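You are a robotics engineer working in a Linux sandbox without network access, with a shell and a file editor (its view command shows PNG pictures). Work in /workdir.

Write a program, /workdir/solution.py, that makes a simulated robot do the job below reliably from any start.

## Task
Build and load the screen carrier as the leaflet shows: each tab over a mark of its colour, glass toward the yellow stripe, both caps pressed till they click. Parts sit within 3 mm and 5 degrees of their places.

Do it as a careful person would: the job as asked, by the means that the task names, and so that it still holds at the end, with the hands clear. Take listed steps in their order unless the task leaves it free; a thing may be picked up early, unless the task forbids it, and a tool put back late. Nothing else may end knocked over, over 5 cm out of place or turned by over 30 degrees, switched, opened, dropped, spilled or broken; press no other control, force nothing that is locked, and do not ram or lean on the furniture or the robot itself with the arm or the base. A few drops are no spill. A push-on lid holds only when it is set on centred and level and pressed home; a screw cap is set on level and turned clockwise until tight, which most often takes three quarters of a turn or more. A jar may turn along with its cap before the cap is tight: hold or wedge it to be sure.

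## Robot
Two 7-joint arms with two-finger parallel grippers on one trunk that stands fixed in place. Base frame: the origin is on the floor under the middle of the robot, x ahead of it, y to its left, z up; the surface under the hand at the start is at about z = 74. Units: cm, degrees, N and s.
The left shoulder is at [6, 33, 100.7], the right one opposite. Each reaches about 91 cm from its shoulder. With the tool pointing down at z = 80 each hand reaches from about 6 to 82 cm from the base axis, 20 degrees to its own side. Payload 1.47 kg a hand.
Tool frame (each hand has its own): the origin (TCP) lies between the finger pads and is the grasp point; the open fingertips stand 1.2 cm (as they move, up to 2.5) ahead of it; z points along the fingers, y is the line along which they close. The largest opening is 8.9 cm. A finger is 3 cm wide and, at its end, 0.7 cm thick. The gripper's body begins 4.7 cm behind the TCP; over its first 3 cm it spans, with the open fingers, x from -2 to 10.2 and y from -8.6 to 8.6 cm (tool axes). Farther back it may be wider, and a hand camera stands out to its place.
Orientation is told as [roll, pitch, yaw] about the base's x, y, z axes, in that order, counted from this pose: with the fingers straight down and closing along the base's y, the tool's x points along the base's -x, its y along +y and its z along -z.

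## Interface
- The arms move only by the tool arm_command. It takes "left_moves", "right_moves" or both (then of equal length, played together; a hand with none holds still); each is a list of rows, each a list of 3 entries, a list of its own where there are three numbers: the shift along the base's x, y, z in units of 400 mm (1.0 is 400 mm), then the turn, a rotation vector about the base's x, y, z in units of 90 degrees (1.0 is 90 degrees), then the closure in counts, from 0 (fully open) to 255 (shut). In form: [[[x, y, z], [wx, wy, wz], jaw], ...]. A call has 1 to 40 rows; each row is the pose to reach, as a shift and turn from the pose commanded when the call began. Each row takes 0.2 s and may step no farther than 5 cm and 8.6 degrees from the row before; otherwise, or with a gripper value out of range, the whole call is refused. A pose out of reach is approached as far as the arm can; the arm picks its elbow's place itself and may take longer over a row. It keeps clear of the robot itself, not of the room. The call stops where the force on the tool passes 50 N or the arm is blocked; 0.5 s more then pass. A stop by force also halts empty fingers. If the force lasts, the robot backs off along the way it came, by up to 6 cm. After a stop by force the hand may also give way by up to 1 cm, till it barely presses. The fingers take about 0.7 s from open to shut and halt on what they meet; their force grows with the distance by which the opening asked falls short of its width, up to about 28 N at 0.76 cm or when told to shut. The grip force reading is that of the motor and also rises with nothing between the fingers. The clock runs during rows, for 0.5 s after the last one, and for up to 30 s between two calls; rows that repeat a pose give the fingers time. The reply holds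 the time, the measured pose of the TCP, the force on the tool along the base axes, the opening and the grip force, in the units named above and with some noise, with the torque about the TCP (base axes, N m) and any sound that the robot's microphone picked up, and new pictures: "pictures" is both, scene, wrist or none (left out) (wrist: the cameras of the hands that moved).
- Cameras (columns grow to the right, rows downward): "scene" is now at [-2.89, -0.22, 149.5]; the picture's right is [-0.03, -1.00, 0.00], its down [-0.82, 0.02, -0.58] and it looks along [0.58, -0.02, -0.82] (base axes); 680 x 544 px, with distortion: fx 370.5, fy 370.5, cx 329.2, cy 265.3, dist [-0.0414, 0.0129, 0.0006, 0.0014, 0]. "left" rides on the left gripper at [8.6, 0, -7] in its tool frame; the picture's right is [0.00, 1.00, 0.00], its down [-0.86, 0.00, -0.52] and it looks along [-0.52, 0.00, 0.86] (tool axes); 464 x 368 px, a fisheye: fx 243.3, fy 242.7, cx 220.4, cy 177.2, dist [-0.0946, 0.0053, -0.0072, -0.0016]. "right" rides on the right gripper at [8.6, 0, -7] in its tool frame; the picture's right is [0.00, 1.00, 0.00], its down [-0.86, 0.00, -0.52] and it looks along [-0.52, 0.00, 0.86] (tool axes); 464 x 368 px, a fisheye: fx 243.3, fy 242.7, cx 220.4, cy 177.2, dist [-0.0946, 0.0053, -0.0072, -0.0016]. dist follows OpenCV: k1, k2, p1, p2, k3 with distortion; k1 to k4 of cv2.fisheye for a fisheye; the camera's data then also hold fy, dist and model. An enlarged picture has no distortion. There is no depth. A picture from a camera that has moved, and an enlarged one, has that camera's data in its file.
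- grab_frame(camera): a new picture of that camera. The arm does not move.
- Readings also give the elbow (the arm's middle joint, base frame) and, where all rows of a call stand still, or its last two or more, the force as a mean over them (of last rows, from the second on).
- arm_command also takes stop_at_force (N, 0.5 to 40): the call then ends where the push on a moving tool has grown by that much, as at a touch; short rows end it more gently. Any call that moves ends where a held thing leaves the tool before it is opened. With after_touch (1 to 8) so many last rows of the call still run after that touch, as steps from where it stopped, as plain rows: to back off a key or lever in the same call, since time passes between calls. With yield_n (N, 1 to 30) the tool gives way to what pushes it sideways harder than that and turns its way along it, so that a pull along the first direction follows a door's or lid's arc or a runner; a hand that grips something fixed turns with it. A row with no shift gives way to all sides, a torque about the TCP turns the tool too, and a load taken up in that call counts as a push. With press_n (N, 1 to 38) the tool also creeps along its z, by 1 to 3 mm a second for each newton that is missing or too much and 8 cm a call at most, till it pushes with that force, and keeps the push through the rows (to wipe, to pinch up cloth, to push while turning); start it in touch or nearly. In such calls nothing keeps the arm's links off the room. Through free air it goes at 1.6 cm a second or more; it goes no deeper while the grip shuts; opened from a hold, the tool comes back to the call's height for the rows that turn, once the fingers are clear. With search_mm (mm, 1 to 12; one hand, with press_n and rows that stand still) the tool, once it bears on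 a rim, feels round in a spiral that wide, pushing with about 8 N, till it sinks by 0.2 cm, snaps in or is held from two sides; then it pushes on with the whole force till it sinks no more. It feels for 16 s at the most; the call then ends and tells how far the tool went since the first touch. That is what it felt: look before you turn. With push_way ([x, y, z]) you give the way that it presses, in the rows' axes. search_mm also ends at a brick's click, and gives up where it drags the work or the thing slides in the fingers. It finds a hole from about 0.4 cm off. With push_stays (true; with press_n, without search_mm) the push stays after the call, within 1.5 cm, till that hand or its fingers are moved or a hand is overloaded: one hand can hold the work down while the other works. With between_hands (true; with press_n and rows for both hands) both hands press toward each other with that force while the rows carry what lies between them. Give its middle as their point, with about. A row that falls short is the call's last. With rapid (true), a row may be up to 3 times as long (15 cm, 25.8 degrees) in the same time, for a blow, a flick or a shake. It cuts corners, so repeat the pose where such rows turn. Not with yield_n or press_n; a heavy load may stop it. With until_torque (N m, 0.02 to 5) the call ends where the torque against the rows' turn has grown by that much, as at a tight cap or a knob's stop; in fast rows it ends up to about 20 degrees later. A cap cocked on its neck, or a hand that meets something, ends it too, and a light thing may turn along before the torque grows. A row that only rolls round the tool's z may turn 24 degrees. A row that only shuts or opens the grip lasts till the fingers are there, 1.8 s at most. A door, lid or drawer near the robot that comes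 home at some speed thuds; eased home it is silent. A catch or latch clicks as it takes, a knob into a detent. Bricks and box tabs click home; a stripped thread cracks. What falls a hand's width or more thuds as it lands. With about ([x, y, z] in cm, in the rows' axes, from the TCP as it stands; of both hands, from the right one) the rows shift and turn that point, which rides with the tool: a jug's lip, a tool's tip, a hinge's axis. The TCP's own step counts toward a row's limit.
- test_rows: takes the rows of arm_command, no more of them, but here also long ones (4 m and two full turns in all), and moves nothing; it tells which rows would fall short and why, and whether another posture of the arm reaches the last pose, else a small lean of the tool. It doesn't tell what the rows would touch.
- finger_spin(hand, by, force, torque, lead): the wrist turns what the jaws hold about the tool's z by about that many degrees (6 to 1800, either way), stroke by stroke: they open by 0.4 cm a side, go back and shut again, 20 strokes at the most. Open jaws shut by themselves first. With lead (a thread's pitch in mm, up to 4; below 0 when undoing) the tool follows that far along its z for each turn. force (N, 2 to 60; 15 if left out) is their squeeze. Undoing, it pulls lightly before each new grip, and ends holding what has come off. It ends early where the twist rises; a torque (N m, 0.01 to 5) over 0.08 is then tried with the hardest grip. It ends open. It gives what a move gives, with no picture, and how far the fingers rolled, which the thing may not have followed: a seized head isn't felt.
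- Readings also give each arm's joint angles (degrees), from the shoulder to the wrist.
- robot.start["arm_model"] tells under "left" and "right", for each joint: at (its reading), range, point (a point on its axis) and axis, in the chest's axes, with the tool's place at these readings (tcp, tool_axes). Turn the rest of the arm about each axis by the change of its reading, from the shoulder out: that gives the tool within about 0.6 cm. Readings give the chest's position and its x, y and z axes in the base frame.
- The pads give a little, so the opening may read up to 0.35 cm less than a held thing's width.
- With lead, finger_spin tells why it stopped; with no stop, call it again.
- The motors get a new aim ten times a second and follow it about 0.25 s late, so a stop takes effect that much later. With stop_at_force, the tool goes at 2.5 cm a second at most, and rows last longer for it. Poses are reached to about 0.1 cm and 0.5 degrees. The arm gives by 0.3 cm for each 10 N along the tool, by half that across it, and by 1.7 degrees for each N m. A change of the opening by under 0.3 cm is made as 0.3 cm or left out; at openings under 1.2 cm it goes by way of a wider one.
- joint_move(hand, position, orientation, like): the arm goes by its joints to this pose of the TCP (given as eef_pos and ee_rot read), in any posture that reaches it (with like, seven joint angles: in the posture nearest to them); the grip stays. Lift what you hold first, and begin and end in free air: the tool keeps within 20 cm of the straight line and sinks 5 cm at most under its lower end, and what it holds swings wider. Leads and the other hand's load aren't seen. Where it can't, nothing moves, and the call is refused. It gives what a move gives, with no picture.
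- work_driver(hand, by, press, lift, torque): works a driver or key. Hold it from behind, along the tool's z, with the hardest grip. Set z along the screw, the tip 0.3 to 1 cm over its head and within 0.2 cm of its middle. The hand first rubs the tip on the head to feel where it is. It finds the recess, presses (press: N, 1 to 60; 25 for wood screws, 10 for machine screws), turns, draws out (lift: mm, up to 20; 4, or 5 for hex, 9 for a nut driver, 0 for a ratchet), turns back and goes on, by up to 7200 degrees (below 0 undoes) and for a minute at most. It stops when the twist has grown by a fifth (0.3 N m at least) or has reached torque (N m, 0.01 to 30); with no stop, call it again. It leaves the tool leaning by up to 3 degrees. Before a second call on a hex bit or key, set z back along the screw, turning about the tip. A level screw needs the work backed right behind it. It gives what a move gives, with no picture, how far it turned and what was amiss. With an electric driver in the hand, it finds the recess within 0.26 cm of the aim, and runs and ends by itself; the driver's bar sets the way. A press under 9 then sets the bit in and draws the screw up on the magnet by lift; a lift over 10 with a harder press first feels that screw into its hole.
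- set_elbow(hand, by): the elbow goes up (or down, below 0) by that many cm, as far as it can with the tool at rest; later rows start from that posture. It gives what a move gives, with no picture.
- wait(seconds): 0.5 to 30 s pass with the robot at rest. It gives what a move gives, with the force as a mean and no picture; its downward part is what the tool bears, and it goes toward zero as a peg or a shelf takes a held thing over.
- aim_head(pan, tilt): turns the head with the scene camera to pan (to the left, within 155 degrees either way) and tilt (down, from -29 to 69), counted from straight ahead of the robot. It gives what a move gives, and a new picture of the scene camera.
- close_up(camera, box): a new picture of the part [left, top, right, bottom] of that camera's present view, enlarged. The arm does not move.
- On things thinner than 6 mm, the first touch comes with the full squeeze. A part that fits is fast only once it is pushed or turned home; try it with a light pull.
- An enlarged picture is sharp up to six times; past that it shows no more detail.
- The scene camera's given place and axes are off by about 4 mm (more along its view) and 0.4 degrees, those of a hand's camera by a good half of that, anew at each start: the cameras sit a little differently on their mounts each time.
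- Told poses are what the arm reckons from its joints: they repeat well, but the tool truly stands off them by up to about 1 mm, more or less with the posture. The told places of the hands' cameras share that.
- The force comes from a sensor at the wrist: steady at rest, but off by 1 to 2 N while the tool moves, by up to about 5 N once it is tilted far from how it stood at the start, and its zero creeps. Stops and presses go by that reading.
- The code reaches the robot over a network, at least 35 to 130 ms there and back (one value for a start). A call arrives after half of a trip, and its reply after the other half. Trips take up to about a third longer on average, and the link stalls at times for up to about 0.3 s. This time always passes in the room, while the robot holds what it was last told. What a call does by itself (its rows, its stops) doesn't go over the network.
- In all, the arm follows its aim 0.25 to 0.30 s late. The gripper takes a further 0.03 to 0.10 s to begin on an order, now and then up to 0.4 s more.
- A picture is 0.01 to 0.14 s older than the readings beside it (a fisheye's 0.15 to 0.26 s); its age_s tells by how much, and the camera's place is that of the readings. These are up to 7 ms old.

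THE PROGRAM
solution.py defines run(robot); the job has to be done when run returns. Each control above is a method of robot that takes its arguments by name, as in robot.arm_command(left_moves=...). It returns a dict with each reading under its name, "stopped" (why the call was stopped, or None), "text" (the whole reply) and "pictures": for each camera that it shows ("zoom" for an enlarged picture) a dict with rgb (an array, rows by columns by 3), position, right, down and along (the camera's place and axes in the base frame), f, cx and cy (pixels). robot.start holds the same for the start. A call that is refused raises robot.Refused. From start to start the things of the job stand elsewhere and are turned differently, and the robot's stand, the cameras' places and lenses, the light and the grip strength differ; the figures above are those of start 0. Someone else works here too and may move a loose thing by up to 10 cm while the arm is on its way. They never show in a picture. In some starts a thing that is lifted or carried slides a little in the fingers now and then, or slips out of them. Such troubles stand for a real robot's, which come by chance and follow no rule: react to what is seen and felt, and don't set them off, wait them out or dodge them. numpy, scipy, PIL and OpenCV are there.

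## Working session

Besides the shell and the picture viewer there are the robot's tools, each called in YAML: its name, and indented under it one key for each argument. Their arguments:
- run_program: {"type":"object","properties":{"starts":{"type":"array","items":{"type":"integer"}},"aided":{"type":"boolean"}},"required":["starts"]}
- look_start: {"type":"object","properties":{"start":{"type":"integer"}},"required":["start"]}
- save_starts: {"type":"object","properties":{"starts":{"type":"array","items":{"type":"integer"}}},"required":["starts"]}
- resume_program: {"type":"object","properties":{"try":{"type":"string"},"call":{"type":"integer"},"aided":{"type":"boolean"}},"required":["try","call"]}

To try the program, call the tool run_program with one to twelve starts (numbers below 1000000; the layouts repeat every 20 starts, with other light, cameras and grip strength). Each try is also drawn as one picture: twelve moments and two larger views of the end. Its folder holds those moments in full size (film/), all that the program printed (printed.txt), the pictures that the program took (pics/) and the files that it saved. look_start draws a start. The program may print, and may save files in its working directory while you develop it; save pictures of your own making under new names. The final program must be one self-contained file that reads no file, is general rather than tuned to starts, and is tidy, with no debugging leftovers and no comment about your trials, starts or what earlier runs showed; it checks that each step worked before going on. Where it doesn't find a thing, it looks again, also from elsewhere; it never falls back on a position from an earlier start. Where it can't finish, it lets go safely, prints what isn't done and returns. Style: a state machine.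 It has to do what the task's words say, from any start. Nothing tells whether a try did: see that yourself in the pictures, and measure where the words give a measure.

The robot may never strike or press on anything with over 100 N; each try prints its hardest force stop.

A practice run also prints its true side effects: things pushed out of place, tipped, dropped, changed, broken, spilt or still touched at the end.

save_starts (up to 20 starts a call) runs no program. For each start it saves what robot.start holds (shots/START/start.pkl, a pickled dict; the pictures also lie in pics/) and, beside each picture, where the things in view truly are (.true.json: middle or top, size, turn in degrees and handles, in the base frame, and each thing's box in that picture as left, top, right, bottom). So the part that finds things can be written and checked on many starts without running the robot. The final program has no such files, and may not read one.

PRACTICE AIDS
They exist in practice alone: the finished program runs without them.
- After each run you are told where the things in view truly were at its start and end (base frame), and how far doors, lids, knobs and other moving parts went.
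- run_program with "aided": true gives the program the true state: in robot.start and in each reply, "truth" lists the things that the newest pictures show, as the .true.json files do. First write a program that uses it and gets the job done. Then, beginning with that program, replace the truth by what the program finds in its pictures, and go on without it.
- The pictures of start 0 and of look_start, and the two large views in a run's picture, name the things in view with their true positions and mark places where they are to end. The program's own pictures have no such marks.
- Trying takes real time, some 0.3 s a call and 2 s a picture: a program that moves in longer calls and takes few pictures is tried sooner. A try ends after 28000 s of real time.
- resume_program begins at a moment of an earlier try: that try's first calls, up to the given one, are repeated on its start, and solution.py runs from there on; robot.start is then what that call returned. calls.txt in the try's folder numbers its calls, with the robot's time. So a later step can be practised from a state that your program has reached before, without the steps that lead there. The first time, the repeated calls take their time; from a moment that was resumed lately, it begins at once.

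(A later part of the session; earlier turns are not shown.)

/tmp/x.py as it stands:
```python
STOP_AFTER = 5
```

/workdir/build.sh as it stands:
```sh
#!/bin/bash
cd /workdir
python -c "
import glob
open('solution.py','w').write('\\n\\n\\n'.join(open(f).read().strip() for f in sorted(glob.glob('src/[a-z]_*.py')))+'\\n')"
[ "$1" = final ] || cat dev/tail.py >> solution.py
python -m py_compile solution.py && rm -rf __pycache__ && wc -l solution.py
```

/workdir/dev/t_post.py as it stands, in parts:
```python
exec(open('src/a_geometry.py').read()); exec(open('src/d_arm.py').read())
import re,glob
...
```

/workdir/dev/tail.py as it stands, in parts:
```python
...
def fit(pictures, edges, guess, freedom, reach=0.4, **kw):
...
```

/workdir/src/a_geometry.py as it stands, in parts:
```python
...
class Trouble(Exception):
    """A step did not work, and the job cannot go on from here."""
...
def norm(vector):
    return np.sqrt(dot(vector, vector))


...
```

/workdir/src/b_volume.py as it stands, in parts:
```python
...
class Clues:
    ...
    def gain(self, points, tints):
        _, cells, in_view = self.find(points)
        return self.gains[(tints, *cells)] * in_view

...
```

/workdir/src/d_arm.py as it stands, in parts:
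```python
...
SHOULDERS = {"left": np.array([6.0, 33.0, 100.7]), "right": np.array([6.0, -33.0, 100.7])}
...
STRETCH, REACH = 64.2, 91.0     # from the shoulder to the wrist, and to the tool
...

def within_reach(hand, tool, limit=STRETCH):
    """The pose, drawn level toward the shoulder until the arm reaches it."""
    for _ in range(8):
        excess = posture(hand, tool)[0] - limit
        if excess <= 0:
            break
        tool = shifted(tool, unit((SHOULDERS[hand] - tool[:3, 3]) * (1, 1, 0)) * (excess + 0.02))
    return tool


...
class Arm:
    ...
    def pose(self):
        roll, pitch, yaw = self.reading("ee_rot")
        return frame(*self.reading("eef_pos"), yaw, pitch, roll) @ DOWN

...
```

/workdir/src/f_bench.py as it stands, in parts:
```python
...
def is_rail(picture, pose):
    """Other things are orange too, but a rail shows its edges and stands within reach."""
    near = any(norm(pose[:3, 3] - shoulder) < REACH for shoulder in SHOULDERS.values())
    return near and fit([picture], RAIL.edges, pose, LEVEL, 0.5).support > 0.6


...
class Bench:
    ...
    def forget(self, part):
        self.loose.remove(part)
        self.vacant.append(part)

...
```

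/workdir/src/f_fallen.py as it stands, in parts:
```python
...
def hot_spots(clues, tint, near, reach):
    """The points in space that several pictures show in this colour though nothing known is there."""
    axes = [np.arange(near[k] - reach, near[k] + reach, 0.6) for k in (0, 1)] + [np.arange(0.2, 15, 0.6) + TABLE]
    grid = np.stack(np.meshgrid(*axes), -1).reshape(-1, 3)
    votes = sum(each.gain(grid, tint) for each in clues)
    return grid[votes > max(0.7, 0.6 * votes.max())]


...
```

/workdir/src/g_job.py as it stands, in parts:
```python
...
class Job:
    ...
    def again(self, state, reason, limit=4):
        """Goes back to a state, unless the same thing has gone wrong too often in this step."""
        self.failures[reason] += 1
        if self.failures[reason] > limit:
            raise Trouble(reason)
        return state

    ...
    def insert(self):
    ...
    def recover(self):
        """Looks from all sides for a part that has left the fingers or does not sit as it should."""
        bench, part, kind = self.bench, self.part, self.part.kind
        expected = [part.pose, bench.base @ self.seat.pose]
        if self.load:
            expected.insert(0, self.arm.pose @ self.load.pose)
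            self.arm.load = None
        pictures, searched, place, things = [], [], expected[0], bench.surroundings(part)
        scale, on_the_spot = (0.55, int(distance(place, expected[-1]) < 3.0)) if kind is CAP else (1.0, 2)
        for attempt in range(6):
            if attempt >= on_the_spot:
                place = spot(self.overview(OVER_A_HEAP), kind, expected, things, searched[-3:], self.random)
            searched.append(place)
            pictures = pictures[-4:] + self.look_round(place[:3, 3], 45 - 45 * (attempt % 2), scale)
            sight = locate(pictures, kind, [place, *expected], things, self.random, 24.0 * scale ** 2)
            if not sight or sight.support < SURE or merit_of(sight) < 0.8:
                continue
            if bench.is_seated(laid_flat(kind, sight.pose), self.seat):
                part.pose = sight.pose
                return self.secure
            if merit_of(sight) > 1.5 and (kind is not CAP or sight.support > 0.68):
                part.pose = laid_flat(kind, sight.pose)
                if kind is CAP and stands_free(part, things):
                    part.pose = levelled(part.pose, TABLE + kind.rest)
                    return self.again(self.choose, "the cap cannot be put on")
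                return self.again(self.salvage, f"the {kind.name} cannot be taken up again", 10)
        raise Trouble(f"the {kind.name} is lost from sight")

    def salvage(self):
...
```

```bash
cd /workdir; cat dev/resume.sh; cat dev/tail.py | head -150
```

```text
#!/bin/bash
# resume.sh RUN STEP [extra.py]: builds solution.py to go on from that saved state; prints the call
cd /workdir; ./build.sh >/dev/null
echo "RESUME = '$(base64 -w0 runs/$1/state$2.pkl)'" >> solution.py
[ -n "$3" ] && cat $3 >> solution.py
grep "STATE $2 " runs/$1/log.txt

STATES_DEV = "find_base calibrate survey choose find_part find_screen grasp align insert secure release check finish slide_base slide_holder arrange recover drag_holder press_top inspect salvage hand_over stand_cap push_free gauge".split()

# ======================= development logging
import sys as _sys, time as _time, os as _os, pickle as _pickle
_LOG = open("log.txt", "w")
_S = {"n": 0, "pic": 0, "job": None, "truth": None, "k": 0}
def L(*a):
    _LOG.write(" ".join(str(x) for x in a) + "\n"); _LOG.flush()
def F(v, n=2):
    return "[" + " ".join(f"{x:.{n}f}" for x in np.ravel(v)) + "]"
_call = Link.call
def call(self, control, **a):
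    try: r = _call(self, control, **a)
    except self.robot.Refused as e:
        L("    REFUSED", control, str(e)[:300]); raise
    _S["n"] += 1
    if r.get("pictures"): _S["pic"] = _S["n"]
    hand = next((h for h in SHOULDERS if f"{h}_moves" in a), None)
    if hand:
        g = lambda k: r[f"{hand}_{k}"]
        extra = {k: v for k, v in a.items() if not k.endswith("_moves")}
        snd = [l for l in r["text"].split("\n") if any(w in l.lower() for w in ("sound", "click", "thud", "heard", "micro", "search", "felt", "touch", "sank"))]
        L(f"    #{_S['n']} t{r['time']:.0f} {hand[0]} n{len(a[hand+'_moves'])}", F(g("eef_pos")), F(g("ee_rot"), 1), "F", F(g("wrist_force"), 1), "M", F(g("moment")), "o", g("opening"), ("J" + F(g("joint angles"), 0)) if len(a[hand+'_moves']) > 9 or "out of reach" in r["text"] else "", "OOR" * ("out of reach" in r["text"]), extra or "", (r["stopped"] or "").replace("stopped in ","").replace("the force on the tool","force")[:70], snd or "")
    elif control not in ("grab_frame", "close_up"):
        L(f"    #{_S['n']} {control}", a, r.get("stopped") or "", *([f"t{r['time']:.0f}", F(r[a['hand']+'_eef_pos']), "J" + F(r[a['hand']+'_joint angles'], 0)] if "hand" in a else []))
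    if r.get("pictures") and r.get("truth"):
        _S["truth"] = r["truth"]; _S.setdefault("all", {})[_S["n"]] = r["truth"]
        j = _S["job"]
        if j is not None and j.load:
            k = j.seat.kind; p = j.arm.pose @ j.load.pose
            t = truth_near(k, p)
            if t: L("      held truth: rel", F(t[0]), "yaw", f"{t[1]:.1f}", "tilt", t[2], f"own {np.degrees(np.arccos(np.clip(p[2,2],-1,1))):.0f}")
    return r
Link.call = call
_NAMES = {"base": ("carrier base", 90, -0.8), "side panel": ("ribbed", 270, 3.3), "cross rail": ("notched", 0, 0.7), "keeper bar": ("keeper", 90, 0.5), "cap": ("cap", 0, 0.85), "screen holder": ("screen holder", 0, -1.1)}
for _c, _h in TAB_HEIGHTS.items(): _NAMES[f"{_c} screen"] = (_c, 180, (7.4 - _h) / 2)
def truth_near(kind, pose):
    name, dyaw, dz = _NAMES[kind.name]
    c = carry(pose, (0, 0, -dz))
    T = [t for t in _S["truth"] or [] if name in t["name"]]
    if not T: return None
    t = min(T, key=lambda t: np.linalg.norm(t["centre"] - c))
    return pose[:3, :3].T @ (t["centre"] - c), (t["yaw"] + dyaw - heading(pose) + 90) % 180 - 90, t["tilt"]
_KINDS = [BASE, HOLDER, PANEL, RAIL, BAR, CAP, *SCREENS.values()]
_fit = fit
def fit(pictures, edges, guess, freedom, reach=0.4, **kw):
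    picture = pictures[0]
    r = _fit(pictures, edges, guess, freedom, reach, **kw)
    if _S.get("quiet"): return r
    kind = next((k for k in _KINDS if k.edges is edges or k.__dict__.get('contour') is edges), None)
    t = kind and truth_near(kind, r.pose)
    _S["k"] += 1
    L(f"      fit{_S['k']} pic{_S['pic']} {kind.name if kind else 'group'} sup {r.support:.2f} of {r.visible} moved", F(unframe(inverse(guess) @ r.pose)), "at", F(unframe(r.pose)[:4]), f"truth {F(t[0])} {t[1]:.1f} tilt {t[2]}" if t else "")
    _pickle.dump(dict(pic=_S["pic"], cam=picture.pose, focal=picture.focal, centre=picture.centre, fisheye=picture.fisheye, blockers=list(picture.blockers), edges=edges, guess=guess, pose=r.pose, freedom=freedom, reach=reach, shape=picture.rgb.shape), _FITS); _FITS.flush()
    return r
_FITS = open("fits.pkl", "wb")
_see_load = see_load
def see_load(picture, kind, tool, held):
    _S["quiet"] = True; r = _see_load(picture, kind, tool, held); _S["quiet"] = False
    t = truth_near(kind, tool @ r)
    L("      load moved", F(unframe(inverse(held) @ r)), f"truth {F(t[0])} {t[1]:.1f} tilt {t[2]}" if t else "")
    return r
_see_panel = Bench.see_panel
def see_panel(self, picture, seat):
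    _S["quiet"] = True; r = _see_panel(self, picture, seat); _S["quiet"] = False
    t = truth_near(PANEL, r.pose)
    L(f"      panel sup {r.support:.2f} of {r.visible} off", F(unframe(inverse(self.base @ seat.pose) @ r.pose)[:2]), f"truth {F(t[0])} tilt {t[2]}" if t else "")
    return r
Bench.see_panel = see_panel
_search = search
def search(picture, patches, centre, *a, **kw):
    t0 = _time.process_time()
    r = _search(picture, patches, centre, *a, **kw)
    kind = next((k for k in _KINDS if k.patches is patches), None)
    L(f"      search pic{_S['pic']} {kind.name if kind else 'group'} {_time.process_time()-t0:.1f}s", *[f"{s:.2f}{F(unframe(p)[[0,1,3]],1)}" for s, p in r])
    return r
def _wrap_state(name):
    f = getattr(Job, name)
    def g(self):
        _S["job"] = self
        L(name, self.bench.todo[0].kind.name if self.bench.todo else "", f"step {len(self.bench.built)}")
        r = f(self)
        if name == "choose" and self.plan is not None: L("      plan", self.plan.hand, f"{self.plan.cost:.1f}", F(unframe(self.plan.grip @ DOWN), 1), F(unframe(self.plan.seat_grip @ DOWN), 1))
        if name == "calibrate": L("      cameras", *[F(unframe(a.camera_correction)) for a in self.arms.values()], F(unframe(self.bench.base)))
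        if name == 'arrange': L('      slide', F((self.berth - self.bench.base)[:3, 3]), 'drag', F(self.drag))
        if name == "inspect" and self.load:
            t = truth_near(self.load.kind, self.arm.pose @ self.load.pose); L("      in hand", F(unframe(inverse(self.load.pose) @ DOWN), 1), "truth", t and F(t[0]), t and f"{t[1]:.1f}", "->", r.__name__)
        if name == "insert": L("      short", "ok" if r.__name__ in ("release", "slide_base") else "STUCK")
        return r
    g.__name__ = name; setattr(Job, name, g)
import inspect as _inspect
for _n in STATES_DEV:
    if hasattr(Job, _n): _wrap_state(_n)
_again = Job.again
def again(self, state, reason, *a, **k):
    L("!! AGAIN", reason)
    return _again(self, state, reason, *a, **k)
Job.again = again



def _quiet(f):
    def g(*a, **k):
        q = _S.get("quiet"); _S["quiet"] = True
        try: return f(*a, **k)
        finally: _S["quiet"] = q
    return g
_facing = _quiet(facing)
def facing(picture, panel):
    r = _facing(picture, panel); L("      facing", F(unframe(inverse(panel) @ r))); return r
_locate = _quiet(locate)
def locate(pictures, kind, expected, things, *a):
    r = _locate(pictures, kind, expected, things, *a)
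    _S["case"] = _S.get("case", 0) + 1
    j = _S["job"]; b = j.bench; P = lambda parts: [(p.kind.name, p.pose) for p in parts]
    _pickle.dump(dict(pictures=[_plain(p) for p in pictures], head=None, base=b.base, holder=b.holder, rack=b.rack, leaflet=b.leaflet, built=P(b.built), todo=P(b.todo),
                      loose=P([p for p in b.loose if p is not j.part]), part=P([j.part])[0], seat=P([j.seat])[0], last_seen=expected[0], found=r and r.pose,
                      truth={k: v for k, v in _S.get("all", {}).items() if k > _S["n"] - 40}), open(f"case{_S['case']}.pkl", "wb"))
    t = r and truth_near(kind, r.pose)
    L(f"      locate case{_S['case']}", r and f"sup {r.support:.2f} of {r.visible} at {F(unframe(r.pose), 1)}", t and f"truth {F(t[0])} tilt {t[2]} own {np.degrees(np.arccos(np.clip(r.pose[2,2],-1,1))):.0f}")
    return r
_clues_in_hand = clues_in_hand
def clues_in_hand(picture, tool, span, things):
    j = _S["job"]; _S["hand"] = _S.get("hand", 0) + 1
    d = dict(picture=_plain(picture), kind=j.load.kind.name, held=j.load.pose, tool=tool, span=span, things=[(p.kind.name, p.pose) for p in things], found=[j.load.pose], truth=_S["truth"])
    _pickle.dump(d, open(f"hand{_S['hand']}.pkl", "wb"))
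    c = _clues_in_hand(picture, tool, span, things); c.dev = _S["hand"], d
    return c
_see_in_hand = _quiet(see_in_hand)
def see_in_hand(clues, load):
    r = _see_in_hand(clues, load); n, d = clues.dev; d["found"] = [s.pose for s in r]
    _pickle.dump(d, open(f"hand{n}.pkl", "wb"))
    L(f"      hand{n}", *[f"{s.support:.2f}/{s.visible}" for s in r], "moved", F(unframe(inverse(load.pose) @ r[0].pose), 1))
    return r
_see_wedged = _quiet(see_wedged)
def see_wedged(clues, load, random):
    r = _see_wedged(clues, load, random); L("      WEDGED", F(unframe(inverse(load.pose) @ r), 1)); return r
_plan_salvage, _plan_handover = plan_salvage, plan_handover
def plan_salvage(goal, pose, *a):
    h, g = _plan_salvage(goal, pose, *a)
    if pose is not _S["job"].part.pose: return h, g
    L("      grip", h, f"c{g.costs:.1f} span {g.spans} ov {overlap(g.sweep(pose, (0, 2, 5)), a[0]):.1f} tip", F((g.tools @ (0, 0, 2.5, 1))[:3], 1), "dir", F(g.tools[:3, 2], 1), "at", F((pose @ g.tools)[:3, 3]), F((pose @ g.tools)[:3, 2], 1))
    return h, g
def plan_handover(goal, hand, load, span, *a):
    g, X = _plan_handover(goal, hand, load, span, *a)
    _pickle.dump((goal.kind.name, goal.pose, goal.obstacles, hand, load.pose, span, a), open(f"pass{_S['n']}.pkl", "wb"))
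    L("      pass", f"c{g.costs:.1f} tip", F((g.tools @ (0, 0, 2.5, 1))[:3], 1), "dir", F(g.tools[:3, 2], 1), "A", F((X @ inverse(load.pose))[:3, 2], 1), "B", F((X @ g.tools)[:3, 3]), F((X @ g.tools)[:3, 2], 1))
    return g, X
_plan_push = plan_push
```

```bash
cd /workdir; echo "STOP_AFTER = 4" > /tmp/x.py; dev/resume.sh 071_start2007 2 /tmp/x.py; tail -c 300 solution.py | cut -c1-100
```

```text
STATE 2 call 84
++/AAAAAACAWUAAAAAAAAAAAAAAAAAAAAAAAAAAAAAAAAAAAAAAAADwP5R0lGJoCmgNSwCFlGgPh5RSlChLAUsESwSGlGgXiUOAq
STOP_AFTER = 4
```

resume_program:
  try: "071_start2007"
  call: 84

```text
start 2007: the program ran to its end; ended at 419 s after 72 calls; force stops 0; side effects: none; picture: runs/072_start2007/film.png
truly, at the start (base frame, cm): carrier base middle [60.4, 9.3, 74.8], turned -2.0 degrees; ribbed side panel middle [62.9, 37.5, 77.8], turned -81.0 degrees; notched cross rail middle [64.1, 30.4, 77.3], turned 9.0 degrees; ribbed side panel middle [63.6, 33.8, 77.8], turned -81.0 degrees; notched cross rail middle [64.8, 26.6, 77.3], turned 9.0 degrees; keeper bar middle [73.9, 52.0, 74.5], turned 61.0 degrees; green-tabbed screen middle [72.6, -14.6, 78.9], turned -91.0 degrees; green-tabbed screen middle [63.9, -14.4, 78.9], turned -91.0 degrees; green-tabbed screen middle [78.4, -14.7, 78.9], turned 89.0 degrees; purple-tabbed screen middle [61.0, -14.4, 79.0], turned -91.0 degrees; purple-tabbed screen middle [69.7, -14.6, 79.0], turned 89.0 degrees; red-tabbed screen middle [66.8, -14.5, 79.1], turned -91.0 degrees; red-tabbed screen middle [75.5, -14.7, 79.1], turned -91.0 degrees; locking cap middle [80.3, -28.7, 74.8], turned -55.0 degrees; slotted panel holder middle [63.8, 32.2, 74.7], turned -81.0 degrees; slotted screen holder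 middle [69.7, -14.6, 75.1], turned -91.0 degrees
truly, at the end (base frame, cm): carrier base middle [60.4, 9.2, 74.8], turned -2.0 degrees; ribbed side panel middle [52.1, 9.4, 77.9], turned -2.0 degrees; notched cross rail middle [64.1, 30.3, 77.3], turned 9.0 degrees; ribbed side panel middle [68.5, 8.9, 77.9], turned 178.0 degrees; notched cross rail middle [64.8, 26.6, 77.3], turned 9.0 degrees; keeper bar middle [73.9, 52.0, 74.5], turned 61.0 degrees; green-tabbed screen middle [68.7, -14.5, 78.9], turned -91.0 degrees; green-tabbed screen middle [60.4, -14.3, 78.9], turned -91.0 degrees; green-tabbed screen middle [74.9, -14.6, 78.9], turned 89.0 degrees; purple-tabbed screen middle [57.1, -14.3, 79.0], turned -91.0 degrees; purple-tabbed screen middle [65.8, -14.4, 79.0], turned 89.0 degrees; red-tabbed screen middle [62.9, -14.4, 79.1], turned -91.0 degrees; red-tabbed screen middle [72.0, -14.6, 79.1], turned -91.0 degrees; locking cap middle [87.1, -20.9, 74.8], turned -81.0 degrees; locking cap middle [80.3, -28.7, 74.8], turned -55.0 degrees
Stopped because the cross rail is lost from sight. Not done: cross rail, cross rail, red screen, red screen, purple screen, purple screen, green screen, green screen, green screen, keeper bar, cap, cap
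```

```bash
cd /workdir; cut -c1-200 runs/072_start2007/log.txt | grep -v "^    #" | head -60
```

```text
drops []
STATE 2 call 84
choose cross rail step 2
      plan right 876.4 [6.8 0.0 0.7 0.0 30.0 0.0] [6.8 0.0 0.7 0.0 30.0 0.0]
recover cross rail step 2
      locate case1 sup 0.26 of 472 at [106.8 -57.9 78.0 172.3 27.9 -99.3] None
      locate case2 sup 0.08 of 492 at [109.1 -47.4 73.7 96.0 1.3 -123.4] None
      locate case3 sup 0.25 of 73 at [108.2 -50.2 80.8 64.1 14.4 29.7] None
      locate case4 sup 0.11 of 973 at [106.3 -47.4 74.5 -86.2 2.3 147.5] None
      locate case5 sup 0.51 of 67 at [111.6 -51.1 79.0 68.3 15.7 29.1] None
      locate case6 sup 0.24 of 1051 at [112.0 -57.1 78.8 1.7 -13.7 86.8] None
      locate case7 sup 0.46 of 69 at [114.0 -47.2 77.3 88.2 2.1 27.9] None
      locate case8 sup 0.06 of 821 at [114.2 -47.2 77.4 81.9 1.0 30.4] None
      locate case9 sup 0.44 of 72 at [113.0 -43.0 77.8 84.2 2.6 31.9] None
      locate case10 sup 0.26 of 937 at [100.4 -43.5 86.1 91.0 1.4 56.8] None
GIVE UP the cross rail is lost from sight
```

```bash
cd /workdir; grep -n "^def norm" -A3 src/a_geometry.py; python3 - <<'E'
import sys; sys.path.insert(0,'dev')
def sub(f,a,b):
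    s=open(f).read(); assert s.count(a)==1,(f,a,s.count(a)); open(f,'w').write(s.replace(a,b))
sub('src/d_arm.py','''def within_reach(hand''','''def reachable(points):
    return np.min([norm(points - shoulder) for shoulder in SHOULDERS.values()], axis=0) < REACH


def within_reach(hand''')
sub('src/f_bench.py','''    near = any(norm(pose[:3, 3] - shoulder) < REACH for shoulder in SHOULDERS.values())
    return near and fit(''','''    return reachable(pose[:3, 3]) and fit(''')
sub('src/f_fallen.py','''    votes = sum(each.gain(grid, tint) for each in clues)
''','''    votes = sum(each.gain(grid, tint) for each in clues) * reachable(grid)
''')
sub('src/g_job.py','''        raise Trouble(f"the {kind.name} is lost from sight")
''','''        bench.forget(part)
        return self.again(self.survey, f"the {kind.name} is lost from sight", 1)
''')
E
dev/resume.sh 071_start2007 2 /tmp/x.py
```

```text
113:def norm(vector):
114-    return np.sqrt(dot(vector, vector))
115-
116-
STATE 2 call 84
```

resume_program:
  try: "071_start2007"
  call: 84

```text
start 2007: the program ran to its end; ended at 475 s after 111 calls; force stops 0; side effects: none; picture: runs/073_start2007/film.png
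truly, at the start (base frame, cm): carrier base middle [60.4, 9.3, 74.8], turned -2.0 degrees; ribbed side panel middle [62.9, 37.5, 77.8], turned -81.0 degrees; notched cross rail middle [64.1, 30.4, 77.3], turned 9.0 degrees; ribbed side panel middle [63.6, 33.8, 77.8], turned -81.0 degrees; notched cross rail middle [64.8, 26.6, 77.3], turned 9.0 degrees; keeper bar middle [73.9, 52.0, 74.5], turned 61.0 degrees; green-tabbed screen middle [72.6, -14.6, 78.9], turned -91.0 degrees; green-tabbed screen middle [63.9, -14.4, 78.9], turned -91.0 degrees; green-tabbed screen middle [78.4, -14.7, 78.9], turned 89.0 degrees; purple-tabbed screen middle [61.0, -14.4, 79.0], turned -91.0 degrees; purple-tabbed screen middle [69.7, -14.6, 79.0], turned 89.0 degrees; red-tabbed screen middle [66.8, -14.5, 79.1], turned -91.0 degrees; red-tabbed screen middle [75.5, -14.7, 79.1], turned -91.0 degrees; locking cap middle [80.3, -28.7, 74.8], turned -55.0 degrees; slotted panel holder middle [63.8, 32.2, 74.7], turned -81.0 degrees; slotted screen holder middle [69.7, -14.6, 75.1], turned -91.0 degrees
truly, at the end (base frame, cm): carrier base middle [60.4, 9.2, 74.8], turned -2.0 degrees; ribbed side panel middle [52.1, 9.5, 77.9], turned -2.0 degrees; notched cross rail middle [60.1, -0.1, 82.6], turned -2.0 degrees; ribbed side panel middle [68.8, 9.0, 77.9], turned 178.0 degrees; notched cross rail middle [60.8, 18.7, 82.6], turned -2.0 degrees; keeper bar middle [73.9, 52.0, 74.5], turned 61.0 degrees; green-tabbed screen middle [68.7, -14.5, 78.9], turned -91.0 degrees; green-tabbed screen middle [60.4, -14.3, 78.9], turned -91.0 degrees; green-tabbed screen middle [74.9, -14.6, 78.9], turned 89.0 degrees; purple-tabbed screen middle [57.1, -14.3, 79.0], turned -91.0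 degrees; purple-tabbed screen middle [65.8, -14.4, 79.0], turned 89.0 degrees; red-tabbed screen middle [62.9, -14.4, 79.1], turned -91.0 degrees; red-tabbed screen middle [72.0, -14.6, 79.1], turned -91.0 degrees; locking cap middle [87.1, -20.9, 74.8], turned -81.0 degrees; locking cap middle [80.3, -28.7, 74.8], turned -55.0 degrees; slotted screen holder middle [66.1, -14.4, 75.1], turned -91.0 degrees
```

```bash
cd /workdir; cut -c1-200 runs/073_start2007/log.txt | grep -v "^    #" | head -70
```

```text
drops []
STATE 2 call 84
choose cross rail step 2
      plan right 876.4 [6.8 0.0 0.7 0.0 30.0 0.0] [6.8 0.0 0.7 0.0 30.0 0.0]
recover cross rail step 2
      locate case1 sup 0.21 of 488 at [97.8 -47.2 83.1 101.7 -17.8 -112.4] None
      locate case2 sup 0.28 of 903 at [99.8 -46.7 86.9 93.5 -0.9 37.0] None
      locate case3 sup 0.00 of 22 at [102.8 -41.3 84.3 -116.8 -16.8 -34.2] None
      locate case4 sup 0.14 of 851 at [102.9 -48.4 76.9 -101.3 -2.6 134.8] None
      locate case5 sup 0.43 of 72 at [94.6 -41.7 90.0 68.6 12.1 34.3] None
      locate case6 sup 0.23 of 1030 at [105.2 -43.7 80.5 0.3 -29.4 86.1] None
      locate case7 sup 0.43 of 72 at [87.0 -39.0 94.1 93.3 -0.7 27.0] None
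      locate case8 sup 0.38 of 667 at [97.6 -43.2 84.4 90.7 1.8 -92.0] None
      locate case9 sup 0.47 of 70 at [105.5 -42.7 83.0 -123.5 -21.0 -19.3] None
      locate case10 sup 0.30 of 802 at [97.5 -43.1 84.4 -88.9 -1.3 85.9] None
!! AGAIN the cross rail is lost from sight
survey cross rail step 2
      search pic160 cross rail 0.3s 0.64[64.4 26.4 10.0] 0.64[65.0 30.6 6.0] 0.63[99.5 -57.6 150.0]
      fit1 pic160 cross rail sup 0.79 of 57 moved [0.00 -0.03 0.00 3.42 0.00 0.00] at [65.00 30.57 78.00 9.42] 
      search pic160 cap 0.4s 1.04[80.2 -28.6 0.0] 1.04[86.8 -20.8 0.0]
choose cross rail step 2
      plan left 0.2 [1.0 0.0 0.3 180.0 0.0 0.0] [-1.0 0.0 0.3 -0.0 0.0 0.0]
find_part cross rail step 2
      search pic162 cross rail 0.2s 1.01[64.9 26.8 9.0]
      fit2 pic162 cross rail sup 0.94 of 107 moved [-0.17 -0.04 0.00 0.51 0.00 0.00] at [64.73 26.73 78.00 9.51] 
grasp cross rail step 2
align cross rail step 2
      load moved [0.04 -0.01 0.10 -0.01 -0.50 0.00] 
      fit3 pic171 group sup 0.92 of 253 moved [0.02 -0.07 0.00 0.11 0.00 0.00] at [60.44 9.34 74.00 88.44] 
      panel sup 1.00 of 58 off [0.10 -0.10] 
      panel sup 0.91 of 56 off [-0.08 0.55] 
insert cross rail step 2
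      short ok
release cross rail step 2
check cross rail step 2
      fit4 pic178 group sup 0.94 of 173 moved [-0.00 0.00 0.00 -0.01 0.00 0.00] at [60.44 9.33 74.00 88.43] 
      fit5 pic178 cross rail sup 0.94 of 52 moved [-0.07 -0.03 -0.10 0.07 -0.25 0.00] at [60.77 18.76 83.20 178.50] 
secure cross rail step 2
STATE 3 call 178
choose cross rail step 3
      plan left 0.2 [1.0 0.0 0.3 180.0 0.0 0.0] [-1.0 0.0 0.3 -0.0 0.0 0.0]
find_part cross rail step 3
      search pic180 cross rail 0.2s 1.01[64.2 30.6 10.0]
      fit6 pic180 cross rail sup 0.95 of 57 moved [-0.06 -0.04 0.00 -0.53 0.00 0.00] at [64.14 30.55 78.00 9.47] 
grasp cross rail step 3
align cross rail step 3
      load moved [0.08 -0.04 0.11 0.04 -0.31 0.00] 
      fit7 pic189 group sup 0.91 of 268 moved [0.03 0.03 0.00 -0.07 0.00 0.00] at [60.41 9.36 74.00 88.37] 
insert cross rail step 3
      short ok
release cross rail step 3
check cross rail step 3
      fit8 pic195 group sup 0.97 of 393 moved [0.00 -0.03 0.00 0.11 0.00 0.00] at [60.44 9.36 74.00 88.48] 
      fit9 pic195 cross rail sup 0.96 of 52 moved [0.06 -0.01 -0.09 -0.05 0.20 0.00] at [60.13 -0.02 83.21 178.43] 
secure cross rail step 3
STATE 4 call 195
```

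```bash
cd /workdir; ./build.sh final; awk 'length>120' solution.py | wc -l; python3 -m pyflakes solution.py 2>&1 | head; python3 -c "import ast;ast.parse(open('solution.py').read())"; tail -5 solution.py; cp solution.py backup/solution_final_c.py; cp -r src backup/src_ctx15b
```

```text
2559 solution.py
0
python3.13: No module named pyflakes
        print("The carrier is built and loaded.")


def run(robot):
    Job(robot).run()
```

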